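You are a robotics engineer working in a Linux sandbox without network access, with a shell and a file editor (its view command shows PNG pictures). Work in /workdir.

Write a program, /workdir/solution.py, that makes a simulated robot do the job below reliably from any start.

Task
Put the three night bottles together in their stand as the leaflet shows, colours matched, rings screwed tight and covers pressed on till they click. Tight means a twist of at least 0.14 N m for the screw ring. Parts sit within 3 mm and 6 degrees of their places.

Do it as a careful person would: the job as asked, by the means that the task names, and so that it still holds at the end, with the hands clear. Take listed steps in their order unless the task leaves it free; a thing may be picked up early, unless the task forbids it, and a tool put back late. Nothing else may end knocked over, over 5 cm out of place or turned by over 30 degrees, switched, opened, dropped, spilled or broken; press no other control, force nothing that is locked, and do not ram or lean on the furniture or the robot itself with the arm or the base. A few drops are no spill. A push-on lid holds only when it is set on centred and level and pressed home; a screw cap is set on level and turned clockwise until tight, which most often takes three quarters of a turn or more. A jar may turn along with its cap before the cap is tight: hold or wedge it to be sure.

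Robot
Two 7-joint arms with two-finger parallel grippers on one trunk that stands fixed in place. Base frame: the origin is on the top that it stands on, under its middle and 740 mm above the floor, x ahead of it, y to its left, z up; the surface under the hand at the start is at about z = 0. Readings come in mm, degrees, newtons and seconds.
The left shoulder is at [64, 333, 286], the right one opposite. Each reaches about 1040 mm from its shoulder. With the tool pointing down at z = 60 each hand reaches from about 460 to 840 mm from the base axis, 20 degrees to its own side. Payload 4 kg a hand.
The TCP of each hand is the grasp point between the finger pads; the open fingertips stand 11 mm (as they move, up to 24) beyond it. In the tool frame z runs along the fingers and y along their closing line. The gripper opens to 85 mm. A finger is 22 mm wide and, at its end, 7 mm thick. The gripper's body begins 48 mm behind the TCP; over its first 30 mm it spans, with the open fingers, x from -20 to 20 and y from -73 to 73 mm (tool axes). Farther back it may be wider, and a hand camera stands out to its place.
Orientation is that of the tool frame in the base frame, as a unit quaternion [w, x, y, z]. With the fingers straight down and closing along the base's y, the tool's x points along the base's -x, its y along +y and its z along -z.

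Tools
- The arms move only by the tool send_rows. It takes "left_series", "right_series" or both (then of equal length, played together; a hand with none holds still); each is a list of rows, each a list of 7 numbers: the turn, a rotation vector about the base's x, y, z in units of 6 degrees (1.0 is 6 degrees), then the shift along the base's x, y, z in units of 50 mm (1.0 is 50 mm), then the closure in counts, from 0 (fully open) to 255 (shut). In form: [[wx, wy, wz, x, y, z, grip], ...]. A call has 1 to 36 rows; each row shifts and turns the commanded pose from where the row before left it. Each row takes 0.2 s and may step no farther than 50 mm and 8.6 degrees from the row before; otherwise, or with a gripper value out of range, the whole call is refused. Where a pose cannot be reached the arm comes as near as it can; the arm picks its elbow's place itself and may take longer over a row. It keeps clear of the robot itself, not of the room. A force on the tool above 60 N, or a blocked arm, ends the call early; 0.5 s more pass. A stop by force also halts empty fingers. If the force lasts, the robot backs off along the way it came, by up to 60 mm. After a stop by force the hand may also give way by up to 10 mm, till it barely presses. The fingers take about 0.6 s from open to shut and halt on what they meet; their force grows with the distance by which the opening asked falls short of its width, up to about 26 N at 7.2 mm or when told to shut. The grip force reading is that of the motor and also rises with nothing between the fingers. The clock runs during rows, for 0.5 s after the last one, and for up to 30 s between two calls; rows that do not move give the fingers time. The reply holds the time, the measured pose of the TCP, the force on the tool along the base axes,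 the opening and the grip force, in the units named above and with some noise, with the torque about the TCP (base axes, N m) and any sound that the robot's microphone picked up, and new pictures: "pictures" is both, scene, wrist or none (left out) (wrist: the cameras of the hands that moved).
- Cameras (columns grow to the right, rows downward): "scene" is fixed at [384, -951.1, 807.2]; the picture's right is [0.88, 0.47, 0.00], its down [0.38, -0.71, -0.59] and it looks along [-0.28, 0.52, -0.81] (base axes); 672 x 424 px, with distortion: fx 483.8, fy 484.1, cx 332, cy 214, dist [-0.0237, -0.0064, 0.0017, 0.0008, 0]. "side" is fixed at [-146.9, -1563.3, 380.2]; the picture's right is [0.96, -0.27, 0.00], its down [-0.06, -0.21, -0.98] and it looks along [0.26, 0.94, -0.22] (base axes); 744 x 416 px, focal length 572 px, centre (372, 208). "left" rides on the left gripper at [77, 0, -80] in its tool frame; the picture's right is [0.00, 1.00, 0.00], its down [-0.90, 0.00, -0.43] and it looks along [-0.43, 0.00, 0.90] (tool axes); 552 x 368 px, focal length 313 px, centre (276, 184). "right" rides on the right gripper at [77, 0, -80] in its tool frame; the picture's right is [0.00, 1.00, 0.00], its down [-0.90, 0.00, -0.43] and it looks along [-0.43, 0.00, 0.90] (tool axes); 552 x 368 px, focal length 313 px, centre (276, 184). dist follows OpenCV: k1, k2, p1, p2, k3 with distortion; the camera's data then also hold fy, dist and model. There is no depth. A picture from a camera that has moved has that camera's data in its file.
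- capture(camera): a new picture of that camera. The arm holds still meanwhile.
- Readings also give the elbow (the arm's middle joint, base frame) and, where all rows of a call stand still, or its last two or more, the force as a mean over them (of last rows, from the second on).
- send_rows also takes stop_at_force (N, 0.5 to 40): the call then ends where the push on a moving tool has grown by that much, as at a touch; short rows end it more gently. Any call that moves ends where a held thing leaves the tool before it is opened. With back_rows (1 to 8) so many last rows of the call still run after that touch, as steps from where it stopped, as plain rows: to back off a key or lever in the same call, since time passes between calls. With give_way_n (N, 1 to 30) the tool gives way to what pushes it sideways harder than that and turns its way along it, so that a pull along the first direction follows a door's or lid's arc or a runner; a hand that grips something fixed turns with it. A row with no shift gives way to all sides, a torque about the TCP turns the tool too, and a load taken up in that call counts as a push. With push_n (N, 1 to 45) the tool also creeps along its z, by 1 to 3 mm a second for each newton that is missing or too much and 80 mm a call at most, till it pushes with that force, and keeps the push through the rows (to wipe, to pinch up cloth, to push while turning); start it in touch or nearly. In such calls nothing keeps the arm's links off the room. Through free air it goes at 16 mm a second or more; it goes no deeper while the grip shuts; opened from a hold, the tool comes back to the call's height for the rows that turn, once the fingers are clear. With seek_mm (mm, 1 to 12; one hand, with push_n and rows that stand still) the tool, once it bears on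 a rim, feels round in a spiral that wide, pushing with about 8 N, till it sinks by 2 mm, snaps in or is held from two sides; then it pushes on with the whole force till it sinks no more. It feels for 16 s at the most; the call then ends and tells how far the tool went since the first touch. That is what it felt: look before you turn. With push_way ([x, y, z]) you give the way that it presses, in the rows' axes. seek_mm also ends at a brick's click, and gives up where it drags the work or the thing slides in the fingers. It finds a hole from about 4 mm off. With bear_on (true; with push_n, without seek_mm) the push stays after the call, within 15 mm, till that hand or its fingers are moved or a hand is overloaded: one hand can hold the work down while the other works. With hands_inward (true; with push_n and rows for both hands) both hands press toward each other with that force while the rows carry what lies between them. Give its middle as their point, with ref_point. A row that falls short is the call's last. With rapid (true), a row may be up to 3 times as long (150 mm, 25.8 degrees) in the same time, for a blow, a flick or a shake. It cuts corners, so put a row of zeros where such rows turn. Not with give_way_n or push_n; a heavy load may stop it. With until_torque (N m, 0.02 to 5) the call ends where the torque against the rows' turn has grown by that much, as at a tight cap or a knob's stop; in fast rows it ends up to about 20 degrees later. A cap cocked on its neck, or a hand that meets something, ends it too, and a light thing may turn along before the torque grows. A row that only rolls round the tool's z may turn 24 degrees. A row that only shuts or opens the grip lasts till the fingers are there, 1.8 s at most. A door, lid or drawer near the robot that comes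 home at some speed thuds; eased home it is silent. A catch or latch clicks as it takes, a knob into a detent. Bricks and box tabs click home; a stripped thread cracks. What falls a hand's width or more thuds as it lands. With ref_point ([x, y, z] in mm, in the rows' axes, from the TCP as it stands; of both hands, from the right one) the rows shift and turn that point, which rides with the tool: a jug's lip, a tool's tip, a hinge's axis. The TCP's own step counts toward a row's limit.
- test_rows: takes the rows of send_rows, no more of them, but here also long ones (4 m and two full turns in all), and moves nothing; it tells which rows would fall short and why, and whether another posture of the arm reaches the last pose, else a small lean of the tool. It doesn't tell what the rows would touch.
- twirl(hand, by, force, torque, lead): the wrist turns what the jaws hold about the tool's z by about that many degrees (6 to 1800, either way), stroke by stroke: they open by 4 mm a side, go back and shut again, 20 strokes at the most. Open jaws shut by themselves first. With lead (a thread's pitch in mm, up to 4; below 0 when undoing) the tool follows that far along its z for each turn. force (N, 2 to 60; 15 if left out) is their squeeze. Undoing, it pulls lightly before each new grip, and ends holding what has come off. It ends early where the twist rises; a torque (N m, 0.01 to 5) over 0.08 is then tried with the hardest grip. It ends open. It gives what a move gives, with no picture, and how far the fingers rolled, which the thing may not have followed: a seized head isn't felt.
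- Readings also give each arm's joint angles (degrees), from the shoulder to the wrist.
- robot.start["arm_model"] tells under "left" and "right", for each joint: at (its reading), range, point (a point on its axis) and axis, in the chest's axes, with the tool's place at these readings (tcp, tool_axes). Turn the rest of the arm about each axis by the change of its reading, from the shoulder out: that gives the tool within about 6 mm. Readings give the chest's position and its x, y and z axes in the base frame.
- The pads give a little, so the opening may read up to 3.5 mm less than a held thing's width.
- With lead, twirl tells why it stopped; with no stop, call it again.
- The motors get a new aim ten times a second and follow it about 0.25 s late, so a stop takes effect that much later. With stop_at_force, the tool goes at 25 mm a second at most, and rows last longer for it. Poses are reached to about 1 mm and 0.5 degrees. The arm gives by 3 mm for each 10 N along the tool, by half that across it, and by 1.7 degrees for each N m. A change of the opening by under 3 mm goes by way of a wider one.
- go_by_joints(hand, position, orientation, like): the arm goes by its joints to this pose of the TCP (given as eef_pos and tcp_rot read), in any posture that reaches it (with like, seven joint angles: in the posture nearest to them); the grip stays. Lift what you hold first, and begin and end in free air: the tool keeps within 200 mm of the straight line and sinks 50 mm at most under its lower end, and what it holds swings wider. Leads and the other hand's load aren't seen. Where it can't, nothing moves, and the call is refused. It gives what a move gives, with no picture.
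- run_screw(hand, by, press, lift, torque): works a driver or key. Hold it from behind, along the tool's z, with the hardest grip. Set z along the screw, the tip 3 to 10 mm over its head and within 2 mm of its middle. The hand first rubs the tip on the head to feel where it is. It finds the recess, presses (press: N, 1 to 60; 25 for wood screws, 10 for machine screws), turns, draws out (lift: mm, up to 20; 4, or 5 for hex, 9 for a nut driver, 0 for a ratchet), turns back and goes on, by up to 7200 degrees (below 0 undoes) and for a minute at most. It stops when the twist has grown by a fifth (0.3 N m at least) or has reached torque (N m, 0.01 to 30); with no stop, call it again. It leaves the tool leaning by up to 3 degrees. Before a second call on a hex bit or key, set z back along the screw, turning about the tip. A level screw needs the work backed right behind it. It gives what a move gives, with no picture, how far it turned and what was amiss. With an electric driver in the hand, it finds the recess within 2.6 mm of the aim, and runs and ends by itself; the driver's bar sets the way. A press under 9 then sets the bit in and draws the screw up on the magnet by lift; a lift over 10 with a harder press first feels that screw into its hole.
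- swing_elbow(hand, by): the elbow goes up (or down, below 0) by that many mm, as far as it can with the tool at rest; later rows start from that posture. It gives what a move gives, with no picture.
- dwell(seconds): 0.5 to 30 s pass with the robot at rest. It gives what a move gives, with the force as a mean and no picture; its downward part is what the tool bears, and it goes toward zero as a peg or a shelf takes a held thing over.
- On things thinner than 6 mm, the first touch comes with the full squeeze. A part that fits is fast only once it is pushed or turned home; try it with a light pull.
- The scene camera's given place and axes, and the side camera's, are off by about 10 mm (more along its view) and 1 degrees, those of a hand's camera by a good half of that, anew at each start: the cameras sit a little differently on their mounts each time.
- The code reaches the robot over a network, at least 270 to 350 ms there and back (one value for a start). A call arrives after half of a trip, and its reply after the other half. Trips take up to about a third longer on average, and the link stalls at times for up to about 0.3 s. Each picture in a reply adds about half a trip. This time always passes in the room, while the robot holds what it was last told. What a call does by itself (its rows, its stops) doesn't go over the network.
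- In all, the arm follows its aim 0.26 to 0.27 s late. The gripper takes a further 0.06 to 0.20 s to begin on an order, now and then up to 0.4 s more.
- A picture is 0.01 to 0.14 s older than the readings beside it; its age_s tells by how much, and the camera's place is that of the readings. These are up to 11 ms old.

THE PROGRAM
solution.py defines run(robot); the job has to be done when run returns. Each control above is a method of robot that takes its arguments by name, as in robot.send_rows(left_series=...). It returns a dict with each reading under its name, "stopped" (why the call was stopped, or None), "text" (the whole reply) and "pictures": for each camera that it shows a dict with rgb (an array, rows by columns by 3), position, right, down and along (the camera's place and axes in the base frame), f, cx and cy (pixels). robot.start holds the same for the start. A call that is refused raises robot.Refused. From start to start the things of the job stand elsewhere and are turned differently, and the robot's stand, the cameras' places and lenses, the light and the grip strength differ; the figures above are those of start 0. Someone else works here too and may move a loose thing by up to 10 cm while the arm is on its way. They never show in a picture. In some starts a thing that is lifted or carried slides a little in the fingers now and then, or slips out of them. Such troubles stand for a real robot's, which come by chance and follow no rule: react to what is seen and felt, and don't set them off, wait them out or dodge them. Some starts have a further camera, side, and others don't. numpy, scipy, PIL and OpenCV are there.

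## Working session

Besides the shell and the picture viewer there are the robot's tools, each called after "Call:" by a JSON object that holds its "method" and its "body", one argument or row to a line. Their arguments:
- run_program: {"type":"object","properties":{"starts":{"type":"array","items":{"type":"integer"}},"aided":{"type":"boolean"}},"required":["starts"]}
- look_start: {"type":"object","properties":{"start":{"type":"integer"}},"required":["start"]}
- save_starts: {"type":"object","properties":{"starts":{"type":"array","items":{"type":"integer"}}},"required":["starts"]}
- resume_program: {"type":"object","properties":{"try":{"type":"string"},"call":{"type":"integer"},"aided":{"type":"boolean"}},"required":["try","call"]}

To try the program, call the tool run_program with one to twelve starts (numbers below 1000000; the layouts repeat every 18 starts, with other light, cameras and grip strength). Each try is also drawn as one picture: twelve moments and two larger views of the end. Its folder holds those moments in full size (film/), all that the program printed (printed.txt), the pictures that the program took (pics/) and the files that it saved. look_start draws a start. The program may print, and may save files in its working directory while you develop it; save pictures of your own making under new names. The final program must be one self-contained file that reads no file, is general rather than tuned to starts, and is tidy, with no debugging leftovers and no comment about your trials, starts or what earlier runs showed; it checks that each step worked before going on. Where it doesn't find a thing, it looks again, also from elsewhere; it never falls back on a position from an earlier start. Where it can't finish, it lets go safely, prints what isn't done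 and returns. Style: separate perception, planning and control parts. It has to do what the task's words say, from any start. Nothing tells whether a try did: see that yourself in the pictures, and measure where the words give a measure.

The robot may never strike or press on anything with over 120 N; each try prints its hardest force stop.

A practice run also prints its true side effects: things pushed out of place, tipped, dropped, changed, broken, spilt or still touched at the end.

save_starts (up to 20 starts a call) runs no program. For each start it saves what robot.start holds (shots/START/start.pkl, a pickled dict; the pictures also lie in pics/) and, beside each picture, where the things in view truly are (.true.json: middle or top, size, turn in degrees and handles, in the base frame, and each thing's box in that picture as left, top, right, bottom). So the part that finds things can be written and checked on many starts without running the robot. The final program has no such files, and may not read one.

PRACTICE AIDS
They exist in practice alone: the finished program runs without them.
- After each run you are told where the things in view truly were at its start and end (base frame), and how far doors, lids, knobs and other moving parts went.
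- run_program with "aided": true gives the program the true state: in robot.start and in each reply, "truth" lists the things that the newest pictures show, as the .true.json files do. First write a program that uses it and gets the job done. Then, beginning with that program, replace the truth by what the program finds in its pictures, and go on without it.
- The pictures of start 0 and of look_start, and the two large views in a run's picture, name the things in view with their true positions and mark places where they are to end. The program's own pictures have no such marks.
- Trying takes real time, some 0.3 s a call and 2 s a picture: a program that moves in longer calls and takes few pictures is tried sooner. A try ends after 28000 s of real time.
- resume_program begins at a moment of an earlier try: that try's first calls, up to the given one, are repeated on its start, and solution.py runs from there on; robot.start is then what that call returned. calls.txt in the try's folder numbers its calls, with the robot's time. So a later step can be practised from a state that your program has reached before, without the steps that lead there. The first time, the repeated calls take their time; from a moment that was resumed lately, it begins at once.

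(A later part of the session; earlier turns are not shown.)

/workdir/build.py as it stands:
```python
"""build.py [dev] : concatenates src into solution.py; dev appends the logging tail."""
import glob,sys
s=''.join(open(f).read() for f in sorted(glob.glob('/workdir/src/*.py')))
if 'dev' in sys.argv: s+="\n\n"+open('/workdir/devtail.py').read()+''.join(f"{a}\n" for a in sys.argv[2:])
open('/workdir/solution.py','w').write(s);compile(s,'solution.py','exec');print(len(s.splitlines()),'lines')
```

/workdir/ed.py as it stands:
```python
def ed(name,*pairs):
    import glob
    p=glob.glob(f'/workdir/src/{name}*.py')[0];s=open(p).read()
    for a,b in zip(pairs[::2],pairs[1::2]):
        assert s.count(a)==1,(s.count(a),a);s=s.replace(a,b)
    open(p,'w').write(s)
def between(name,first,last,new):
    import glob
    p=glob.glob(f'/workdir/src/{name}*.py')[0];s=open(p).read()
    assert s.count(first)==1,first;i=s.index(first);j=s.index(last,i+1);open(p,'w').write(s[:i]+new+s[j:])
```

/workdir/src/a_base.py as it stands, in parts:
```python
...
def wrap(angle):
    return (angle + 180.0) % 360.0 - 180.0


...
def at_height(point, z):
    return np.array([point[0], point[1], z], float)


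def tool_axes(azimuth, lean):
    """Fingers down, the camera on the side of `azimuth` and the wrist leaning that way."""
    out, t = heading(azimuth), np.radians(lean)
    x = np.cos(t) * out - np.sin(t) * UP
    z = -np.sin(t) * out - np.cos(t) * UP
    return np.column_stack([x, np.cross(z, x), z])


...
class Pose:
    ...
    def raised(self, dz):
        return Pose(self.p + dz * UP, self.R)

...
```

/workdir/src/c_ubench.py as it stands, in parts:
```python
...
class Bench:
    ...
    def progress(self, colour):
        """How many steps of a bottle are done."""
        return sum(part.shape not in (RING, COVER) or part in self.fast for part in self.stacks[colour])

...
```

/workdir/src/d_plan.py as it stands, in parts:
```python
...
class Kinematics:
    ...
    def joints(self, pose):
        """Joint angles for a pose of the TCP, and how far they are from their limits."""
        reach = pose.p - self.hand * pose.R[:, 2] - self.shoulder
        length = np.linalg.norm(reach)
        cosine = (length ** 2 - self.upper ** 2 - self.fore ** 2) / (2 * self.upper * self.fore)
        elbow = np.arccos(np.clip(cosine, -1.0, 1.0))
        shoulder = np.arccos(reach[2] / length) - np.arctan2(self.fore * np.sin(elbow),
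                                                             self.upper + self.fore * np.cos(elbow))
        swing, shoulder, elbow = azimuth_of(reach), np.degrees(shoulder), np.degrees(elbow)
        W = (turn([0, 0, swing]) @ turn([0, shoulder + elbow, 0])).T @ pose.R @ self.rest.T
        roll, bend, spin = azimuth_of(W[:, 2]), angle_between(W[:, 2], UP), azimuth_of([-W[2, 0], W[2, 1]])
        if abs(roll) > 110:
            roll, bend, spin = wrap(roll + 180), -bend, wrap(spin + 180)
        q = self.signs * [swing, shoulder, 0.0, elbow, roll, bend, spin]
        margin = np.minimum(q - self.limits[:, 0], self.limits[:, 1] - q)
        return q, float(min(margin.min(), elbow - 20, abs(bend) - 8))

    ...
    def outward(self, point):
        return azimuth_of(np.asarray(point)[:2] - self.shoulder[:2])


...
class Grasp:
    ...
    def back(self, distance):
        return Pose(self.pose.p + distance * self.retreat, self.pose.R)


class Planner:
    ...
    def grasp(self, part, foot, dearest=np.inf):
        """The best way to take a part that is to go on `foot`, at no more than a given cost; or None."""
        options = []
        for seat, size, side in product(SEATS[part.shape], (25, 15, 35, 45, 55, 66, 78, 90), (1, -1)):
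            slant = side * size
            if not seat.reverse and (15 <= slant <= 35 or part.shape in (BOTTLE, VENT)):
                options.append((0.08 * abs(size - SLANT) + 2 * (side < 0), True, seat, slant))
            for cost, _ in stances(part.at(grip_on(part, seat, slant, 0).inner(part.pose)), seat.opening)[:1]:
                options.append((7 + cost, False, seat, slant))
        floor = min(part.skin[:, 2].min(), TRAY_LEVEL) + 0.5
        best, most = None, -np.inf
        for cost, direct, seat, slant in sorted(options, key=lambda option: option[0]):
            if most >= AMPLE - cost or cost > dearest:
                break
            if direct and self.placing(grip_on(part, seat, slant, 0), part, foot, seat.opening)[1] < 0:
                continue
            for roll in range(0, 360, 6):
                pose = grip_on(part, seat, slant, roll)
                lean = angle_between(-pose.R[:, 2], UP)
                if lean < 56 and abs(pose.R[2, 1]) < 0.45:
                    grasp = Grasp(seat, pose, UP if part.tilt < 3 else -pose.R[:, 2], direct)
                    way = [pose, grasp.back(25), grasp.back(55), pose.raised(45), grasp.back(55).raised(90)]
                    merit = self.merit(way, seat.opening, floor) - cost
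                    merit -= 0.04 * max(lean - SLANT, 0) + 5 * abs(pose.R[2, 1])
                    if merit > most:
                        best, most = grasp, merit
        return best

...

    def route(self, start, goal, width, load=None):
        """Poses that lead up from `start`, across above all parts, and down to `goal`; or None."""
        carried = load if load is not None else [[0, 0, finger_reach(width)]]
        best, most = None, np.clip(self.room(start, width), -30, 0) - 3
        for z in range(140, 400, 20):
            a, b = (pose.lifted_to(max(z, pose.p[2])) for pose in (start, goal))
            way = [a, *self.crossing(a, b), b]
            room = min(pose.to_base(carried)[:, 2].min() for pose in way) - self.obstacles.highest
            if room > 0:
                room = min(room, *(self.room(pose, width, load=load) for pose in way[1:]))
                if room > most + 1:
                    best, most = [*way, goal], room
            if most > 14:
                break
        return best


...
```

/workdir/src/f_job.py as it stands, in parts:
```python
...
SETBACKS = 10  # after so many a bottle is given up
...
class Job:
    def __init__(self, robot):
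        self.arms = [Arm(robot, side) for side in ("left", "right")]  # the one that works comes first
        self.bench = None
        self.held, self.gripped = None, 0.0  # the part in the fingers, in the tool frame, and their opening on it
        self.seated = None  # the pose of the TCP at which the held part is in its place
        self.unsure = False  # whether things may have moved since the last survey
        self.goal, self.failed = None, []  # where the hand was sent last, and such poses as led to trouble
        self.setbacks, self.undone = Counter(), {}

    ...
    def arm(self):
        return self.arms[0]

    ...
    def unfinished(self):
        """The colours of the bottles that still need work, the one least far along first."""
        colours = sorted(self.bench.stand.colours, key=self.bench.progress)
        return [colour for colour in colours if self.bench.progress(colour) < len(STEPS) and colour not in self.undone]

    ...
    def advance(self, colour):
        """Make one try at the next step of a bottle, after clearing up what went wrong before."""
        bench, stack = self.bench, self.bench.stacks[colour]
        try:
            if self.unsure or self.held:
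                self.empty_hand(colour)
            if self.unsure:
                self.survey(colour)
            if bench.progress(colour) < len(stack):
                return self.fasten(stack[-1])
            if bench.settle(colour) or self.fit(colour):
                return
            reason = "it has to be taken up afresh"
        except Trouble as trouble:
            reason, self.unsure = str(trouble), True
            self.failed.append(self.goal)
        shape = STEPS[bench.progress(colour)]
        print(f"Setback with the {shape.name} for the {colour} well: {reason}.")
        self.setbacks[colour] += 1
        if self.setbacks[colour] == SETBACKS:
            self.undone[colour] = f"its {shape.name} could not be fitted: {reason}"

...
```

```bash
cd /workdir; python3 - <<'E'
from ed import *
ed('d_','''        if abs(roll) > 110:
            roll, bend, spin = wrap(roll + 180), -bend, wrap(spin + 180)
''','','''elbow - 20, abs(bend) - 8))''','''elbow - 20, bend - 15, 110 - abs(roll)))''')
E
python3 build.py; cat dv.py | head -20; (WHY=1 timeout 560 python3 t_mc.py 1 12 cover teat > /tmp/a.txt &  WHY=1 timeout 560 python3 t_mc.py 2 12 ring 'ring!' > /tmp/b.txt; wait); cat /tmp/a.txt /tmp/b.txt
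```

```text
1904 lines
"""Development helpers for perception on logged runs."""
import glob,os,time
from dl import *
from mont import mont
exec(compile(''.join(open(f).read() for f in sorted(glob.glob('/workdir/src/[a-d]*.py'))),'core','exec'))
np.set_printoptions(precision=2,suppress=True,linewidth=190,sign=' ')
FULL=['017_start%d'%s for s in(2,6,7,8,9,10,11,13,14,15,17)]+['015_start0'];SHORT=['016_start%d'%s for s in(1,3,4,5)]
SH={'night bottle':BOTTLE,'vent tube':VENT,'silicone teat':TEAT,'screw ring':RING,'teat cover':COVER}
qm=lambda q:Rotation.from_quat([*q[1:],q[0]]).as_matrix()
def side_of(run): return 'left' if int(run.split('start')[1])%18==7 else 'right'
def new_eye(run):
    e=log(run)[0];s=side_of(run);r=e['reply'];E=Eye(pic(e,s),Pose(np.array(r[s+'_eef_pos']),qm(r[s+'_tcp_rot'])));return E
def view_of(run,n,eye):
    e=log(run)[n];v=View(pic(e),eye,e['reply'][side_of(run)+'_width']);v.e=e;return v
def colour_at(part,v):
    if part.shape is VENT:return 'teal'
    if part.shape is TEAT:return 'white'
    best=[]
    for c in COLOURS:
        P=part.pose.to_base([[r*np.cos(a),r*np.sin(a),z] for a in np.arange(0,6.28,.3) for r,z in {'bottle':[(26,62)],'ring':[(19,20),(23,6)],'cover':[(15,40),(20,25)],'well':[(33,0),(30,0),(36,0)]}[part.shape.name]])
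start p=[ 365.43 -302.66   81.5 ] az=-30 lean=54 q=[  80.   55.    0.   92.  101.   39. -139.] margin=9 room=27 at [ 149. -177.  263.   54.]
goal  p=[ 394.58 -319.78  176.64] az=-174 lean=25 q=[ 73.  65.   0.  27.  25.  84.  99.] margin=7 room=29 at [ 249. -283.  459.   54.]
200 [ 35.  36.  28.  22.  16.  10.   1.  -7. -14. -18. -21. -22. -20. -14.  -5.   7.  17.  21.  24.  27.] p=[ 418.49 -306.22  200.  ] az=-108 lean=46 q=[ 78.  56.   0.  55.  50.  66.   5.] margin=35 room=-22 at [ 194. -298.  413.   54.]
300 [ 34.  21.  11.   2.  -5. -11. -20. -26. -29. -29. -26. -24. -18. -10. -99. -99. -99. -99. -99.] p=[ 420.09 -308.5   300.  ] az=-140 lean=36 q=[ 74.  59.   0.  22.  35.  90.  63.] margin=2 room=1 at [ 240. -317.  551.   54.]
cover 2 s: lu20/-58D25 u20/46D25 u20/46D25 u8/-58D25 u9/46D25 u1/-54D25 u20/-58D25 u20/-58D25 u1/-54D25 u9/46D25 lu20/-58D25 u12/-54R
teat 2 s: lu32/-58D25 u28/-62D25 u24/-54D25 lu24/-54D25 N(218,-325,room7) N(239,65,room6) lu32/46D25 N(318,-401,room4) u32/-58D25 u28/-62D25 u32/46D25 u28/-62D25
ring 2 s: u13/42D25 u1/-54D25 D35 u1/-54D25 u24/42D25 u44/46D25 u44/46D25 u44/46D25 lu12/-54D25 u1/-54D25 u1/-54D25 N(80,55,room10)
start p=[ 345.   -595.62   74.96] az=-90 lean=54 q=[ -3.  48.  -0. 137.  96.  54. 174.] margin=1 room=37 at [ 184. -337.  400.   54.]
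goal  p=[ 337.74 -693.83  148.83] az=90 lean=56 q=[-69.  65.  -0.  52. -26. 113. 166.] margin=4 room=47 at [ 116. -472.  357.   54.]
200 [ 43.  42.  41.  37.  23.  21.  21.  20.  20.  20.  20.  20.  20.  20.  20.  20.  20.  20.  20.  21.  21.  21.  32.  39.  40. -99. -99. -99.] p=[ 332.53 -666.32  200.  ] az=82 lean=52 q=[-64.  57.  -0.  55. -20. 115. 139.] margin=2 room=41 at [ 123. -457.  377.   54.]
300 [ 54.  53.  49.  32.  21.  21.  21.  21.  20.  20.  20.  20.  20.  20.  21.  21.  21.  21. -99. -99. -99. -99. -99. -99. -99.] p=[ 318.69 -620.21  300.  ] az=35 lean=41 q=[-53.  42.  -0.  61.  -7. 118.  85.] margin=-1 room=22 at [ 409. -801.  534.   54.]
start p=[ 300.    170.55  330.  ] az=0 lean=8 q=[ 29.   3.   0. 100.  -4.  84. -29.] margin=33 room=55 at [  66.  326.  454.   54.]
goal  p=[  26.24  165.83  153.68] az=-174 lean=45 q=[ 143.   27.    0.  130.   23.   66.   13.] margin=15 room=26 at [-113.  127.  219.   25.]
200 [  55.   54.   54.   54.   53.   28.  -40. -100.  -79.  -19.   26.] p=[  71.36  137.49  239.  ] az=-122 lean=34 q=[ 109.   12.    0.  117.   14.   82.    4.] margin=28 room=-100 at [-49.  16. 497.  54.]
300 [ 55.  55.  55.  55.  54.  27. -37. -91. -75. -16.  26.] p=[  73.34  146.    309.  ] az=-123 lean=33 q=[ 109.    5.    0.  110.   14.   95.    9.] margin=22 room=-91 at [-46.  26. 568.  54.]
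ring! 3 s: lu1/-54D25 lR lu12/-54D25 lD35 lu24/42D25 R lD35 lu12/-54D25 lu12/-54D25 lD35 lu32/46D25 lD35
```

```bash
cd /workdir; python3 - <<'E'
from ed import *
ed('d_','''    def route(self, start, goal, width, load=None):
        """Poses that lead up from `start`, across above all parts, and down to `goal`; or None."""
''','''    def route(self, start, goal, width, load=None):
        """Poses that lead from `start` to `goal` in one arch, or else in two by way of an easy pose; or None."""
        way = self.arch(start, goal, width, load)
        for end, share in product((goal, start), (1.0, 0.6)) if way is None else ():
            point = at_height(self.kinematics.shoulder + share * (end.p - self.kinematics.shoulder), 240)
            easy = Pose(point, tool_axes(self.kinematics.outward(point), 10))
            legs = [self.arch(start, easy, width, load), self.arch(easy, goal, width, load)]
            if all(legs):
                return legs[0] + legs[1]
        return way

    def arch(self, start, goal, width, load):
        """Poses that lead up from `start`, across above all parts, and down to `goal`; or None."""
''')
E
(WHY=1 timeout 560 python3 t_mc.py 1 14 cover teat vent > /tmp/a.txt &  WHY=1 timeout 560 python3 t_mc.py 2 14 ring 'ring!' bottle 'cover!' 'teat!' > /tmp/b.txt; wait); cat /tmp/a.txt /tmp/b.txt
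```

```text
cover 2 s: lu20/-58D25 u20/46D25 u20/46D25 u8/-58D25 u9/46D25 u1/-54D25 u20/-58D25 u20/-58D25 u1/-54D25 u9/46D25 lu20/-58D25 u12/-54D25 u1/-54D25 u20/-58D25
teat 3 s: u28/-62D25 u24/-54D25 lu24/-54D25 N(218,-325,room7) N(239,65,room6) lu32/46D25 N(318,-401,room4) u32/-58D25 u28/-62D25 u32/46D25 u28/-62D25 lu20/-58D25 u32/-58D25 u28/-50D25
vent 2 s: lD66 D-55 lD78 D90 N(355,75,room4) D66 D45 D-55 D78 D90 D66 D78 D78 D78
ring 2 s: u13/42D25 u1/-54D25 D35 u1/-54D25 u24/42D25 u44/46D25 u44/46D25 u44/46D25 lu12/-54D25 u1/-54D25 u1/-54D25 N(80,55,room10) u32/34D25 u32/46D25
start p=[ 300.   -729.63  330.  ] az=0 lean=8 q=[-55.  25.  -0.  71.   7.  89.  54.] margin=28 room=42 at [ 101. -388.  439.   54.]
goal  p=[ 355.07 -763.76  160.59] az=-78 lean=35 q=[-61.  65.  -0.  34. -10. 115. -18.] margin=2 room=39 at [ 392. -937.  414.   54.]
200 [ 42.  38.  36.  36.  36.  39. -99. -99.] p=[ 353.21 -762.77  218.57] az=-69 lean=30 q=[-60.  58.  -0.  35.  -8. 116.  -9.] margin=1 room=39 at [ 392. -915.  485.   54.]
300 [ 42.  38.  36.  36. -99. -99. -99. -99.] p=[ 358.76 -759.82  312.86] az=-50 lean=22 q=[-58.  50.  -0.  33.  -6. 118.   8.] margin=-1 room=32 at [ 428. -834.  435.   25.]
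start p=[ 345.   -570.62   75.19] az=-90 lean=54 q=[  2.  47.  -0. 137.  91.  54. 174.] margin=1 room=37 at [ 184. -326.  400.   54.]
goal  p=[ 345.   -668.83  149.6 ] az=90 lean=55 q=[-64.  64.  -0.  53. -23. 113. 155.] margin=4 room=46 at [ 126. -466.  360.   54.]
200 [ 43.  42.  41.  33.  21.  21.  21.  20.  20.  20.  20.  20.  20.  20.  20.  20.  20.  20.  20.  21.  21.  21.  22.  25. -99. -99. -99.] p=[ 338.65 -641.85  200.  ] az=80 lean=51 q=[-59.  56.  -0.  57. -17. 115. 129.] margin=2 room=41 at [ 132. -450.  379.   54.]
300 [ 54.  53.  45.  27.  21.  21.  21.  21.  20.  20.  20.  20.  20.  20.  20.  21.  21.  21. -99. -99. -99. -99. -99. -99.] p=[ 305.16 -603.24  300.  ] az=40 lean=44 q=[-53.  41.  -0.  65.  -6. 118.  89.] margin=-1 room=21 at [ 410. -789.  524.   54.]
start p=[ 300.   -263.21  330.  ] az=0 lean=8 q=[ 64.  62.   0.   0.  -8. 121. -69.] margin=-20 room=45 at [ 124.  196.  365.   54.]
goal  p=[ 133.44 -226.7   153.68] az=-126 lean=45 q=[ 62.  36.   0. 108. -76.  41. 127.] margin=26 room=19 at [ 138. -220.  277.   19.]
200 [-99. -99. -99. -99.  39.  21.   3. -12. -24. -35. -39. -38. -30. -18.  -1.  13.  24.] p=[ 300.   -263.21  330.  ] az=0 lean=8 q=[ 64.  62.   0.   0.  -8. 121. -69.] margin=-20 room=45 at [ 124.  196.  365.   54.]
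300 [-99. -99. -99.  38.  37.  28.  19.   7.  -5. -13. -17. -16. -10.   1.  16.] p=[ 300.   -263.21  330.  ] az=0 lean=8 q=[ 64.  62.   0.   0.  -8. 121. -69.] margin=-20 room=45 at [ 124.  196.  365.   54.]
ring! 2 s: lD35 lD35 R lR lu1/-54D25 lu12/-54D25 lD35 lD35 lD35 R lu1/-54D25 lD35 lu1/-54D25 lD35
bottle 2 s: D-66 lu8/82D25 lD78 D-45 D55 D55 D78 N(81,152,room25) D78 u8/82D25 D35 D66 u8/82D25 D66
start p=[ 300.   -727.36  330.  ] az=0 lean=8 q=[-55.  25.  -0.  71.   7.  89.  54.] margin=28 room=42 at [ 101. -387.  439.   54.]
goal  p=[ 181.67 -763.89  172.71] az=-54 lean=45 q=[-68.  60.  -0.  50.  11. 114.  14.] margin=3 room=43 at [ 115. -465.  370.   54.]
200 [ 42.  37.  36.  37. -99.] p=[ 181.67 -763.89  200.  ] az=-54 lean=45 q=[-68.  58.  -0.  48.  11. 118.  15.] margin=-1 room=42 at [ 114. -462.  374.   54.]
300 [ 42.  37.  36. -99. -99.] p=[ 208.34 -761.54  307.5 ] az=-41 lean=35 q=[-64.  48.  -0.  44.  12. 122.  28.] margin=-5 room=36 at [ 114. -442.  399.   54.]
start p=[ 165.02 -784.88   82.77] az=-120 lean=42 q=[ -53.   38.   -0.  126.   95.   38. -156.] margin=15 room=36 at [ 123. -413.  418.   54.]
goal  p=[ 125.56 -854.76  164.93] az=-120 lean=38 q=[-92.  65.  -0.  34. -18. 114. -30.] margin=3 room=47 at [  54. -483.  356.   54.]
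200 [ 44.  40.  37.  36.  35.  36.  38.  42. -99.] p=[ 125.56 -854.76  200.  ] az=-120 lean=38 q=[-92.  64.  -0.  30. -18. 119. -32.] margin=-2 room=46 at [  54. -481.  359.   54.]
300 [ 52.  48.  43.  39.  37.  35.  36. -99. -99. -99. -99.] p=[ 165.41 -856.02  300.  ] az=-139 lean=21 q=[-80.  53.  -0.  29.  -3. 119. -61.] margin=-2 room=38 at [  82. -462.  388.   54.]
cover! 4 s: R lu20/-58D25 lu20/-58D25 lu1/-54D25 lu8/-58D25 lu3/42D25 lu20/46D25 lu8/-58D25 lu1/-54D25 lu1/-54D25 lu1/-54D25 lu1/-54D25 lR lu20/46D25
start p=[ 300.   -252.82  330.  ] az=0 lean=8 q=[ 64.  62.   0.   0.  -8. 122. -68.] margin=-20 room=44 at [ 125.  197.  366.   54.]
goal  p=[ 316.58 -233.03  192.22] az=-54 lean=25 q=[ 69.  32.   0.  90.  11.  34. -22.] margin=19 room=37 at [  93.  246.  428.   54.]
200 [-99. -99.  39.  37.  36.  35.  35.  36.  37.] p=[ 300.   -252.82  330.  ] az=0 lean=8 q=[ 64.  62.   0.   0.  -8. 122. -68.] margin=-20 room=44 at [ 125.  197.  366.   54.]
300 [-99. -99.  38.  36.  35.  36.  37.  40.] p=[ 300.   -252.82  330.  ] az=0 lean=8 q=[ 64.  62.   0.   0.  -8. 122. -68.] margin=-20 room=44 at [ 125.  197.  366.   54.]
teat! 4 s: lu28/-62D25 lu32/-58D25 lu28/-62D25 lu28/-62D25 lu28/-62D25 lu20/-58D15 lu28/-62D25 R lu32/46D25 lu28/-62D25 lu24/-54D25 N(129,-59,room4) lu32/46D25 lu28/-62D25
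```

```bash
cd /workdir; python3 t_plan.py $(seq 0 17) > /tmp/plan0.txt; python3 - <<'E'
from ed import *
ed('d_','''pose.raised(45), grasp.back(55).raised(90)]
''','''pose.raised(45), grasp.back(55).raised(90)]
                    way += [grasp.back(55).raised(150)] * (part.tilt > 3)
''')
ed('f_','''            self.failed.append(self.goal)
''','''            self.failed.append(self.goal)
''','''        self.goal, self.failed = None, []  # where''','''        self.goal, self.failed = self.arm.pose, []  # where''',
'''        """The colours of the bottles that still need work, the one least far along first."""
        colours = sorted(self.bench.stand.colours, key=self.bench.progress)
''','''        """The colours of the bottles that still need work: the one least far along first, but one that has had
        many setbacks last, since work on the others clears the counter."""
        colours = sorted(self.bench.stand.colours, key=lambda c: (self.setbacks[c] > SETBACKS / 2, self.bench.progress(c)))
''')
E
cat /tmp/plan0.txt | cut -c1-260; (timeout 500 python3 t_mc.py 1 14 cover teat vent > /tmp/a.txt &  timeout 500 python3 t_mc.py 2 14 ring 'ring!' bottle 'cover!' > /tmp/b.txt; wait); cat /tmp/a.txt /tmp/b.txt
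```

```text
0 b25/12/330/240 b25/12/172/240 b25/12/172/240 v25/5/172/240 v25/5/197/260 v25/5/197/260 t25/9/197/180 t25/9/200/200 t25/9/200/200 r25/11/200/200s108 r25/11/200/200s108 r25/11/200/200s108 c15/12/200/220 c25/12/220/220 c25/12/201/220 11
1 b25/12/330/240 b25/12/172/240 b25/12/172/240 v25/5/172/240 v25/5/197/260 v25/5/197/260 t25/9/197/180 t25/9/200/200 t25/9/200/200 r25/11/200/200s108 r25/11/200/200s108 r25/11/200/200s108 c15/12/200/200 c25/12/200/220 c25/12/201/220 9
2 b25/12/330/240 b25/12/172/240 b25/12/172/240 v25/5/172/240 v25/5/197/260 v25/5/197/260 t25/9/197/180 t25/9/200/200 t25/9/200/200 r25/11/200/200s108 r25/11/200/200s108 r25/11/200/200s108 c15/12/200/220 c25/12/220/220 c25/12/201/220 9
3 b25/12/330/240 b25/12/172/240 b25/12/172/240 v25/5/172/240 v25/5/197/260 v25/5/197/260 t25/9/197/180 t25/9/200/200 t25/9/200/200 r25/11/200/200s108 r25/11/200/200s108 r25/11/200/200s108 c25/12/200/200 c25/12/201/220 c25/12/201/220 9
4 b25/12/330/240 b25/12/172/240 b25/12/172/240 v25/5/172/240 v25/5/197/260 v25/5/197/260 t25/9/197/180 t25/9/200/200 t25/9/200/200 r25/11/200/200s108 r25/11/200/200s108 r25/11/200/200s108 c25/12/200/200 c25/12/201/220 c25/12/201/220 10
5 b25/12/330/240 b25/12/172/240 b25/12/172/240 v25/5/172/240 v25/5/197/260 v25/5/197/260 t25/9/197/180 t25/9/200/200 t25/9/200/200 r25/11/200/200s108 r25/11/200/200s108 r25/11/200/200s108 c25/12/200/200 c25/12/201/220 c25/12/201/220 9
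6 b25/12/330/240 b25/12/172/240 b25/12/172/240 v25/5/172/240 v25/5/197/260 v25/5/197/260 t25/9/197/180 t25/9/200/200 t25/9/200/200 r25/11/200/200s108 r25/11/200/200s108 r25/11/200/200s108 c25/12/200/200 c25/12/220/220 c25/12/201/220 9
7 b25/12/330/240 b25/12/172/240 b25/12/172/240 v25/5/172/240 v25/5/197/260 v25/5/197/260 t25/9/197/180 t25/9/200/200 t25/9/340/200 r25/11/200/200s108 r25/11/200/200s108 r25/11/200/200s108 c25/12/200/200 c15/12/201/220 c25/12/200/220 11
8 b25/12/330/240 b25/12/172/240 b25/12/172/240 v25/5/172/240 v25/5/197/260 v25/5/197/260 t25/9/197/180 t25/9/200/200 t25/9/200/200 r25/11/200/200s108 r25/11/200/200s108 r25/11/200/200s108 c25/12/200/200 c25/12/201/220 c25/12/201/220 9
9 b25/12/330/240 b25/12/172/240 b25/12/172/240 v25/5/172/240 v25/5/197/260 v25/5/197/260 t25/9/197/180 t25/9/200/200 t25/9/200/200 r25/11/200/200s108 r25/11/200/200s108 r25/11/200/200s108 c15/12/200/220 c25/12/220/220 c25/12/201/220 9
10 b25/12/330/240 b25/12/172/240 b25/12/172/240 v25/5/172/240 v25/5/197/260 v25/5/197/260 t25/9/197/180 t25/9/200/200 t25/9/200/200 r25/11/200/200s108 r25/11/200/200s108 r25/11/200/200s108 c25/12/200/200 c25/12/220/220 c25/12/201/220 10
11 b25/12/330/240 b25/12/172/240 b25/12/172/240 v25/5/172/240 v25/5/197/260 v25/5/197/260 t25/9/197/180 t25/9/200/200 t25/9/200/200 r25/11/200/200s108 r25/11/200/200s108 r25/11/200/200s108 c25/12/200/200 c25/12/201/220 c25/12/201/220 8
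12 b25/12/330/240 b25/12/172/240 b25/12/172/240 v25/5/172/240 v25/5/197/260 v25/5/197/260 t25/9/197/180 t25/9/200/200 t25/9/200/200 r25/11/200/200s108 r25/11/200/200s108 r25/11/200/200s108 c25/12/200/200 c25/12/201/220 c25/12/201/220 8
13 b25/12/330/240 b25/12/172/240 b25/12/172/240 v25/5/172/240 v25/5/197/260 v25/5/197/260 t25/9/197/180 t25/9/200/200 t25/9/200/200 r25/11/200/200s108 r25/11/200/200s108 r25/11/200/200s108 c25/12/200/200 c25/12/201/220 c25/12/201/220 8
14 b25/12/330/240 b25/12/172/240 b25/12/172/240 v25/5/172/240 v25/5/197/260 v25/5/197/260 t25/9/197/180 t25/9/200/200 t25/9/200/200 r25/11/200/200s108 r25/11/200/200s108 r25/11/200/200s108 c25/12/200/200 c15/12/201/220 c25/12/200/220 9
15 b25/12/330/240 b25/12/172/240 b25/12/172/240 v25/5/172/240 v25/5/197/260 v25/5/197/260 t25/9/197/180 t25/9/200/200 t25/9/200/200 r25/11/200/200s108 r25/11/200/200s108 r25/11/200/200s108 c25/12/200/200 c25/12/201/220 c25/12/201/220 9
16 b25/12/330/240 b25/12/172/240 b25/12/172/240 v25/5/172/240 v25/5/197/260 v25/5/197/260 t25/9/197/180 t25/9/200/200 t25/9/200/200 r25/11/200/200s108 r25/11/200/200s108 r25/11/200/200s108 c25/12/200/200 c25/12/201/220 c25/12/201/220 10
17 b25/12/330/240 b25/12/172/240 b25/12/172/240 v25/5/172/240 v25/5/197/260 v25/5/197/260 t25/9/197/180 t25/9/200/200 t25/9/200/200 r25/11/200/200s108 r25/11/200/200s108 r25/11/200/200s108 c15/12/200/200 c25/12/200/220 c25/12/201/220 8
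cover 4 s: lu20/-58D25 u20/46D25 u20/46D25 u8/-58D25 u9/46D25 u1/-54D25 u20/-58D25 u20/-58D25 u1/-54D25 u9/46D25 lu20/-58D25 u12/-54D25 u1/-54D25 u20/-58D25
teat 4 s: u28/-62D25 u24/-54D25 lu24/-54D25 N(218,-325,room7) N(239,65,room6) lu32/46D25 N(318,-401,room4) u32/-58D25 u28/-62D25 u32/46D25 u28/-62D25 lu20/-58D25 u32/-58D25 lu28/-62D25
vent 3 s: lD66 D-55 lD78 D90 N(355,75,room4) D66 D45 D-55 D78 D90 D66 D78 D78 D78
ring 3 s: u13/42D25 u1/-54D25 D35 u12/-54D25 u24/42D25 u44/46D25 u44/46D25 u44/46D25 lu24/-54D25 u1/-54D25 u12/-54D25 N(80,55,room10) u32/34D25 u32/46D25
ring! 4 s: lD35 lD35 lD35 lu1/-54D25 lu1/-54D25 lu12/-54D25 lD35 lD35 lD35 R lu1/-54D25 lD35 lu1/-54D25 lD35
bottle 3 s: D-66 lu8/82D25 lu4/-86D25 D-45 D55 D66 D78 N(81,152,room25) D78 u8/82D25 D35 D66 u8/82D25 D66
cover! 6 s: lu1/-54D25 lu20/-58D25 lu20/-58D25 lu1/-54D25 lu20/-58D25 lu3/42D25 lu20/46D25 lu8/-58D25 lu1/-54D25 lu9/46D25 lu9/46D25 lu1/-54D25 lu8/-58D25 lu20/46D25
```

```bash
cd /workdir; python3 build.py; python3 -c "import solution"
```

```text
1917 lines
```

Call:
{"method": "run_program", "body": {
  "starts": [18,19,20,21,22,23,24,25]
}}

```text
start 18: the program ran to its end; ended at 883 s after 383 calls; force stops 0; side effects: none; picture: runs/022_start18/film.png
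truly, at the start (base frame, mm): bottle stand middle [185.0, -344.0, 16.0], turned -98.0 degrees; night bottle middle [170.0, -54.0, 57.0], turned -90.0 degrees; vent tube middle [261.0, 23.0, 55.0], turned -90.0 degrees; silicone teat middle [122.0, -556.0, 23.0], turned -90.0 degrees; night bottle middle [170.0, -130.0, 57.0], turned -90.0 degrees; vent tube middle [262.0, -53.0, 55.0], turned -90.0 degrees; silicone teat middle [122.0, -632.0, 23.0], turned -90.0 degrees; night bottle middle [169.0, 22.0, 57.0], turned -90.0 degrees; vent tube middle [262.0, -129.0, 55.0], turned -90.0 degrees; silicone teat middle [121.0, -708.0, 23.0], turned -90.0 degrees; screw ring middle [196.0, -708.0, 14.0], turned 90.0 degrees; teat cover middle [272.0, -632.0, 28.0], turned 90.0 degrees; screw ring middle [197.0, -556.0, 14.0], turned 90.0 degrees; teat cover middle [271.0, -708.0, 28.0], turned 90.0 degrees; screw ring middle [197.0, -632.0, 14.0], turned 90.0 degrees; teat cover middle [272.0, -556.0, 28.0], turned 90.0 degrees
truly, at the end (base frame, mm): bottle stand middle [185.0, -345.0, 16.0], turned -98.0 degrees; night bottle middle [197.0, -258.0, 61.0], turned -178.0 degrees; vent tube middle [174.0, -432.0, 82.0], turned 164.0 degrees; silicone teat middle [197.0, -258.0, 135.0], turned -21.0 degrees; night bottle middle [185.0, -346.0, 61.0], turned -164.0 degrees; vent tube middle [185.0, -345.0, 82.0], turned -158.0 degrees; silicone teat middle [185.0, -345.0, 135.0], turned -26.0 degrees; night bottle middle [174.0, -432.0, 61.0], turned 147.0 degrees; vent tube middle [197.0, -258.0, 82.0], turned -135.0 degrees; silicone teat middle [174.0, -432.0, 135.0], turned -63.0 degrees; screw ring middle [197.0, -258.0, 112.0], turned 33.0 degrees; teat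 cover middle [197.0, -258.0, 137.0], turned 149.0 degrees; screw ring middle [185.0, -346.0, 112.0], turned 15.0 degrees; teat cover middle [185.0, -346.0, 137.0], turned 138.0 degrees; screw ring middle [174.0, -432.0, 112.0], turned -19.0 degrees; teat cover middle [174.0, -432.0, 137.0], turned 95.0 degrees
Setback with the bottle for the yellow well: stopped in row 8 (right hand): the held thing left the tool.

start 19: the program ran to its end; ended at 2276 s after 883 calls; force stops 0; side effects: none; picture: runs/022_start19/film.png
truly, at the start (base frame, mm): bottle stand middle [182.0, -341.0, 16.0], turned -89.0 degrees; night bottle middle [156.0, -42.0, 57.0], turned -93.0 degrees; vent tube middle [252.0, 28.0, 55.0], turned -93.0 degrees; silicone teat middle [109.0, -557.0, 23.0], turned -88.0 degrees; night bottle middle [151.0, -118.0, 57.0], turned -93.0 degrees; vent tube middle [247.0, -48.0, 55.0], turned -93.0 degrees; silicone teat middle [112.0, -633.0, 23.0], turned -88.0 degrees; night bottle middle [160.0, 33.0, 57.0], turned -93.0 degrees; vent tube middle [243.0, -124.0, 55.0], turned -93.0 degrees; silicone teat middle [114.0, -709.0, 23.0], turned -88.0 degrees; screw ring middle [189.0, -707.0, 14.0], turned 92.0 degrees; teat cover middle [262.0, -628.0, 28.0], turned 92.0 degrees; screw ring middle [184.0, -555.0, 14.0], turned 92.0 degrees; teat cover middle [264.0, -704.0, 28.0], turned 92.0 degrees; screw ring middle [187.0, -631.0, 14.0], turned 92.0 degrees; teat cover middle [259.0, -552.0, 28.0], turned 92.0 degrees
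truly, at the end (base frame, mm): bottle stand middle [182.0, -341.0, 16.0], turned -89.0 degrees; night bottle middle [180.0, -252.0, 61.0], turned -143.0 degrees; vent tube middle [184.0, -429.0, 82.0], turned -87.0 degrees; silicone teat middle [180.0, -252.0, 135.0], turned 12.0 degrees; night bottle middle [296.0, -359.0, 26.0], turned 5.0 degrees; vent tube middle [293.0, -290.0, 16.0], turned -155.0 degrees; silicone teat middle [301.0, -171.0, 17.0], turned 81.0 degrees; night bottle middle [184.0, -429.0, 61.0], turned 156.0 degrees; vent tube middle [180.0, -252.0, 82.0], turned -120.0 degrees; silicone teat middle [184.0, -429.0, 135.0], turned -69.0 degrees; screw ring middle [180.0, -252.0, 112.0], turned 60.0 degrees; teat cover middle [180.0, -252.0, 137.0], turned 176.0 degrees; screw ring middle [143.0, -819.0, 10.0], turned 137.0 degrees; teat cover middle [264.0, -704.0, 28.0], turned 92.0 degrees; screw ring middle [184.0, -429.0, 112.0], turned -37.0 degrees; teat cover middle [184.0, -429.0, 137.0], turned 88.0 degrees
Setback with the vent for the purple well: stopped in row 29 (right hand): the held thing left the tool.
Setback with the vent for the purple well: the fingers can't get at it.
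Setback with the vent for the purple well: the fingers can't get at it.
Setback with the vent for the purple well: the fingers can't get at it.
Setback with the vent for the purple well: it has to be taken up afresh.
Setback with the ring for the red well: the stand doesn't show where it was.
Setback with the ring for the red well: the stand doesn't show where it was.
Setback with the ring for the red well: the stand doesn't show where it was.
Setback with the ring for the red well: the stand doesn't show where it was.
Setback with the ring for the red well: the stand doesn't show where it was.
Setback with the ring for the red well: the stand doesn't show where it was.
Setback with the ring for the red well: the stand doesn't show where it was.
Setback with the ring for the red well: the stand doesn't show where it was.
Setback with the ring for the red well: the stand doesn't show where it was.
Setback with the ring for the red well: the stand doesn't show where it was.
Not done: the red bottle, as its ring could not be fitted: the stand doesn't show where it was.
Not done: the yellow bottle, as its cover doesn't show in its place at the end.
Not done: the purple bottle, as its cover doesn't show in its place at the end.

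start 20: the program ran to its end; ended at 770 s after 350 calls; force stops 0; side effects: none; picture: runs/022_start20/film.png
truly, at the start (base frame, mm): bottle stand middle [191.0, -341.0, 16.0], turned -100.0 degrees; night bottle middle [173.0, -49.0, 57.0], turned -89.0 degrees; vent tube middle [263.0, 28.0, 55.0], turned -89.0 degrees; silicone teat middle [127.0, -553.0, 23.0], turned -89.0 degrees; night bottle middle [174.0, -125.0, 57.0], turned -89.0 degrees; vent tube middle [265.0, -48.0, 55.0], turned -89.0 degrees; silicone teat middle [128.0, -629.0, 23.0], turned -89.0 degrees; night bottle middle [171.0, 27.0, 57.0], turned -89.0 degrees; vent tube middle [266.0, -124.0, 55.0], turned -89.0 degrees; silicone teat middle [130.0, -705.0, 23.0], turned -89.0 degrees; screw ring middle [205.0, -704.0, 14.0], turned 91.0 degrees; teat cover middle [278.0, -626.0, 28.0], turned 91.0 degrees; screw ring middle [202.0, -552.0, 14.0], turned 91.0 degrees; teat cover middle [280.0, -702.0, 28.0], turned 91.0 degrees; screw ring middle [203.0, -628.0, 14.0], turned 91.0 degrees; teat cover middle [277.0, -550.0, 28.0], turned 91.0 degrees
truly, at the end (base frame, mm): bottle stand middle [191.0, -340.0, 16.0], turned -100.0 degrees; night bottle middle [206.0, -253.0, 61.0], turned -137.0 degrees; vent tube middle [176.0, -426.0, 82.0], turned 162.0 degrees; silicone teat middle [206.0, -253.0, 135.0], turned 3.0 degrees; night bottle middle [191.0, -341.0, 61.0], turned -164.0 degrees; vent tube middle [190.0, -341.0, 82.0], turned -159.0 degrees; silicone teat middle [190.0, -340.0, 135.0], turned -28.0 degrees; night bottle middle [176.0, -426.0, 61.0], turned 147.0 degrees; vent tube middle [206.0, -252.0, 82.0], turned -130.0 degrees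; silicone teat middle [176.0, -427.0, 135.0], turned -62.0 degrees; screw ring middle [206.0, -253.0, 112.0], turned 56.0 degrees; teat cover middle [206.0, -253.0, 137.0], turned 175.0 degrees; screw ring middle [191.0, -341.0, 112.0], turned 15.0 degrees; teat cover middle [191.0, -341.0, 137.0], turned 159.0 degrees; screw ring middle [176.0, -426.0, 112.0], turned -10.0 degrees; teat cover middle [176.0, -426.0, 137.0], turned 97.0 degrees

start 21: the program ran to its end; ended at 860 s after 379 calls; force stops 0; side effects: none; picture: runs/022_start21/film.png
truly, at the start (base frame, mm): bottle stand middle [171.0, -335.0, 16.0], turned -89.0 degrees; night bottle middle [155.0, -19.0, 57.0], turned -76.0 degrees; vent tube middle [225.0, 77.0, 55.0], turned -76.0 degrees; silicone teat middle [70.0, -568.0, 23.0], turned -87.0 degrees; night bottle middle [174.0, -93.0, 57.0], turned -76.0 degrees; vent tube middle [244.0, 4.0, 55.0], turned -76.0 degrees; silicone teat middle [75.0, -644.0, 23.0], turned -87.0 degrees; night bottle middle [136.0, 55.0, 57.0], turned -76.0 degrees; vent tube middle [263.0, -70.0, 55.0], turned -76.0 degrees; silicone teat middle [79.0, -719.0, 23.0], turned -87.0 degrees; screw ring middle [154.0, -715.0, 14.0], turned 93.0 degrees; teat cover middle [224.0, -635.0, 28.0], turned 93.0 degrees; screw ring middle [145.0, -563.0, 14.0], turned 93.0 degrees; teat cover middle [229.0, -711.0, 28.0], turned 93.0 degrees; screw ring middle [149.0, -639.0, 14.0], turned 93.0 degrees; teat cover middle [220.0, -559.0, 28.0], turned 93.0 degrees
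truly, at the end (base frame, mm): bottle stand middle [172.0, -335.0, 16.0], turned -89.0 degrees; night bottle middle [169.0, -246.0, 61.0], turned -123.0 degrees; vent tube middle [174.0, -423.0, 82.0], turned 165.0 degrees; silicone teat middle [169.0, -246.0, 135.0], turned 26.0 degrees; night bottle middle [172.0, -334.0, 61.0], turned -151.0 degrees; vent tube middle [172.0, -334.0, 82.0], turned -146.0 degrees; silicone teat middle [172.0, -334.0, 135.0], turned -8.0 degrees; night bottle middle [174.0, -423.0, 61.0], turned 154.0 degrees; vent tube middle [169.0, -246.0, 82.0], turned -106.0 degrees; silicone teat middle [174.0, -423.0, 135.0], turned -48.0 degrees; screw ring middle [169.0, -246.0, 112.0], turned 141.0 degrees; teat cover middle [169.0, -246.0, 137.0], turned -163.0 degrees; screw ring middle [172.0, -334.0, 112.0], turned 72.0 degrees; teat cover middle [172.0, -334.0, 137.0], turned 160.0 degrees; screw ring middle [174.0, -423.0, 112.0], turned 66.0 degrees; teat cover middle [174.0, -423.0, 137.0], turned 112.0 degrees
Setback with the ring for the red well: the fingers closed to 0 mm.

start 22: the program ran to its end; ended at 843 s after 375 calls; force stops 0; side effects: none; picture: runs/022_start22/film.png
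truly, at the start (base frame, mm): bottle stand middle [189.0, -344.0, 16.0], turned -82.0 degrees; night bottle middle [167.0, -46.0, 57.0], turned -76.0 degrees; vent tube middle [239.0, 50.0, 55.0], turned -76.0 degrees; silicone teat middle [103.0, -550.0, 23.0], turned -91.0 degrees; night bottle middle [185.0, -120.0, 57.0], turned -76.0 degrees; vent tube middle [257.0, -24.0, 55.0], turned -76.0 degrees; silicone teat middle [101.0, -626.0, 23.0], turned -91.0 degrees; night bottle middle [149.0, 28.0, 57.0], turned -76.0 degrees; vent tube middle [274.0, -98.0, 55.0], turned -76.0 degrees; silicone teat middle [100.0, -702.0, 23.0], turned -91.0 degrees; screw ring middle [175.0, -704.0, 14.0], turned 89.0 degrees; teat cover middle [251.0, -629.0, 28.0], turned 89.0 degrees; screw ring middle [178.0, -552.0, 14.0], turned 89.0 degrees; teat cover middle [250.0, -705.0, 28.0], turned 89.0 degrees; screw ring middle [176.0, -628.0, 14.0], turned 89.0 degrees; teat cover middle [253.0, -553.0, 28.0], turned 89.0 degrees
truly, at the end (base frame, mm): bottle stand middle [190.0, -343.0, 16.0], turned -82.0 degrees; night bottle middle [178.0, -256.0, 61.0], turned -125.0 degrees; vent tube middle [202.0, -431.0, 82.0], turned 172.0 degrees; silicone teat middle [178.0, -256.0, 135.0], turned 9.0 degrees; night bottle middle [190.0, -343.0, 61.0], turned -149.0 degrees; vent tube middle [190.0, -343.0, 82.0], turned -152.0 degrees; silicone teat middle [190.0, -343.0, 135.0], turned -29.0 degrees; night bottle middle [202.0, -430.0, 61.0], turned 161.0 degrees; vent tube middle [178.0, -256.0, 82.0], turned -102.0 degrees; silicone teat middle [202.0, -431.0, 135.0], turned -56.0 degrees; screw ring middle [178.0, -256.0, 112.0], turned 58.0 degrees; teat cover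 middle [178.0, -256.0, 137.0], turned 179.0 degrees; screw ring middle [190.0, -343.0, 112.0], turned 16.0 degrees; teat cover middle [190.0, -343.0, 137.0], turned 143.0 degrees; screw ring middle [202.0, -430.0, 112.0], turned -14.0 degrees; teat cover middle [202.0, -430.0, 137.0], turned 101.0 degrees
Setback with the teat for the red well: it is no longer where it was.

start 23: the program ran to its end; ended at 809 s after 349 calls; force stops 0; side effects: none; picture: runs/022_start23/film.png
truly, at the start (base frame, mm): bottle stand middle [190.0, -327.0, 16.0], turned -91.0 degrees; night bottle middle [168.0, -18.0, 57.0], turned -91.0 degrees; vent tube middle [261.0, 57.0, 55.0], turned -91.0 degrees; silicone teat middle [82.0, -549.0, 23.0], turned -88.0 degrees; night bottle middle [167.0, -94.0, 57.0], turned -91.0 degrees; vent tube middle [260.0, -19.0, 55.0], turned -91.0 degrees; silicone teat middle [85.0, -625.0, 23.0], turned -88.0 degrees; night bottle middle [169.0, 58.0, 57.0], turned -91.0 degrees; silicone teat middle [88.0, -701.0, 23.0], turned -88.0 degrees; screw ring middle [163.0, -698.0, 14.0], turned 92.0 degrees; teat cover middle [235.0, -619.0, 28.0], turned 92.0 degrees; screw ring middle [157.0, -546.0, 14.0], turned 92.0 degrees; teat cover middle [238.0, -694.0, 28.0], turned 92.0 degrees; screw ring middle [160.0, -622.0, 14.0], turned 92.0 degrees; teat cover middle [232.0, -543.0, 28.0], turned 92.0 degrees; ring tray middle [160.0, -622.0, 6.0], turned -88.0 degrees
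truly, at the end (base frame, mm): bottle stand middle [191.0, -327.0, 16.0], turned -92.0 degrees; night bottle middle [193.0, -238.0, 61.0], turned -134.0 degrees; vent tube middle [189.0, -414.0, 82.0], turned 164.0 degrees; silicone teat middle [194.0, -238.0, 135.0], turned 24.0 degrees; night bottle middle [191.0, -326.0, 61.0], turned -164.0 degrees; vent tube middle [191.0, -326.0, 82.0], turned -156.0 degrees; silicone teat middle [191.0, -326.0, 135.0], turned -10.0 degrees; night bottle middle [189.0, -414.0, 61.0], turned 152.0 degrees; vent tube middle [194.0, -238.0, 82.0], turned -110.0 degrees; silicone teat middle [189.0, -414.0, 135.0], turned -50.0 degrees; screw ring middle [193.0, -238.0, 112.0], turned 61.0 degrees; teat cover middle [193.0, -238.0, 137.0], turned -171.0 degrees; screw ring middle [191.0, -326.0, 112.0], turned 19.0 degrees; teat cover middle [191.0, -326.0, 137.0], turned 160.0 degrees; screw ring middle [189.0, -414.0, 112.0], turned -18.0 degrees; teat cover middle [189.0, -414.0, 137.0], turned 104.0 degrees

start 24: the program ran to its end; ended at 797 s after 350 calls; force stops 0; side effects: none; picture: runs/022_start24/film.png
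truly, at the start (base frame, mm): bottle stand middle [186.0, -318.0, 16.0], turned -90.0 degrees; night bottle middle [159.0, -34.0, 57.0], turned -93.0 degrees; vent tube middle [255.0, 38.0, 55.0], turned -93.0 degrees; silicone teat middle [74.0, -591.0, 23.0], turned -82.0 degrees; night bottle middle [155.0, -110.0, 57.0], turned -93.0 degrees; vent tube middle [251.0, -38.0, 55.0], turned -93.0 degrees; silicone teat middle [85.0, -666.0, 23.0], turned -82.0 degrees; night bottle middle [163.0, 42.0, 57.0], turned -93.0 degrees; silicone teat middle [96.0, -741.0, 23.0], turned -82.0 degrees; screw ring middle [170.0, -730.0, 14.0], turned 98.0 degrees; teat cover middle [233.0, -644.0, 28.0], turned 98.0 degrees; screw ring middle [148.0, -580.0, 14.0], turned 98.0 degrees; teat cover middle [244.0, -720.0, 28.0], turned 98.0 degrees; screw ring middle [159.0, -655.0, 14.0], turned 98.0 degrees; teat cover middle [222.0, -569.0, 28.0], turned 98.0 degrees; vent tray middle [201.0, -36.0, 43.0], turned -93.0 degrees
truly, at the end (base frame, mm): bottle stand middle [186.0, -318.0, 16.0], turned -90.0 degrees; night bottle middle [187.0, -230.0, 61.0], turned -137.0 degrees; vent tube middle [184.0, -405.0, 82.0], turned 167.0 degrees; silicone teat middle [187.0, -230.0, 135.0], turned 25.0 degrees; night bottle middle [187.0, -317.0, 61.0], turned -161.0 degrees; vent tube middle [187.0, -317.0, 82.0], turned -149.0 degrees; silicone teat middle [187.0, -317.0, 135.0], turned -1.0 degrees; night bottle middle [184.0, -406.0, 61.0], turned 156.0 degrees; vent tube middle [187.0, -230.0, 82.0], turned -117.0 degrees; silicone teat middle [184.0, -405.0, 135.0], turned -40.0 degrees; screw ring middle [187.0, -230.0, 112.0], turned 159.0 degrees; teat cover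 middle [187.0, -230.0, 137.0], turned -165.0 degrees; screw ring middle [187.0, -317.0, 112.0], turned 119.0 degrees; teat cover middle [187.0, -317.0, 137.0], turned 171.0 degrees; screw ring middle [184.0, -406.0, 112.0], turned 82.0 degrees; teat cover middle [184.0, -406.0, 137.0], turned 123.0 degrees

start 25: the program ran to its end; ended at 875 s after 389 calls; force stops 0; side effects: none; picture: runs/022_start25/film.png
truly, at the start (base frame, mm): bottle stand middle [161.0, 156.0, 16.0], turned -87.0 degrees; night bottle middle [174.0, 504.0, 57.0], turned -94.0 degrees; vent tube middle [271.0, 574.0, 55.0], turned -94.0 degrees; silicone teat middle [107.0, -47.0, 23.0], turned -90.0 degrees; night bottle middle [169.0, 428.0, 57.0], turned -94.0 degrees; vent tube middle [266.0, 498.0, 55.0], turned -94.0 degrees; silicone teat middle [107.0, -123.0, 23.0], turned -90.0 degrees; night bottle middle [179.0, 580.0, 57.0], turned -94.0 degrees; vent tube middle [261.0, 422.0, 55.0], turned -94.0 degrees; silicone teat middle [106.0, -199.0, 23.0], turned -90.0 degrees; screw ring middle [181.0, -200.0, 14.0], turned 90.0 degrees; teat cover middle [257.0, -124.0, 28.0], turned 90.0 degrees; screw ring middle [182.0, -48.0, 14.0], turned 90.0 degrees; teat cover middle [256.0, -200.0, 28.0], turned 90.0 degrees; screw ring middle [182.0, -124.0, 14.0], turned 90.0 degrees; teat cover middle [257.0, -48.0, 28.0], turned 90.0 degrees
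truly, at the end (base frame, mm): bottle stand middle [161.0, 155.0, 16.0], turned -87.0 degrees; night bottle middle [157.0, 243.0, 61.0], turned 142.0 degrees; vent tube middle [166.0, 67.0, 82.0], turned 147.0 degrees; silicone teat middle [157.0, 243.0, 135.0], turned -62.0 degrees; night bottle middle [162.0, 155.0, 61.0], turned 155.0 degrees; vent tube middle [162.0, 155.0, 82.0], turned 155.0 degrees; silicone teat middle [161.0, 155.0, 135.0], turned -113.0 degrees; night bottle middle [166.0, 67.0, 61.0], turned 125.0 degrees; vent tube middle [157.0, 243.0, 82.0], turned -165.0 degrees; silicone teat middle [166.0, 67.0, 135.0], turned -174.0 degrees; screw ring middle [157.0, 243.0, 112.0], turned -3.0 degrees; teat cover middle [157.0, 243.0, 137.0], turned 114.0 degrees; screw ring middle [162.0, 155.0, 112.0], turned -40.0 degrees; teat cover middle [162.0, 155.0, 137.0], turned 96.0 degrees; screw ring middle [166.0, 67.0, 112.0], turned -42.0 degrees; teat cover middle [166.0, 67.0, 137.0], turned 83.0 degrees
Setback with the bottle for the yellow well: it is no longer where it was.
```

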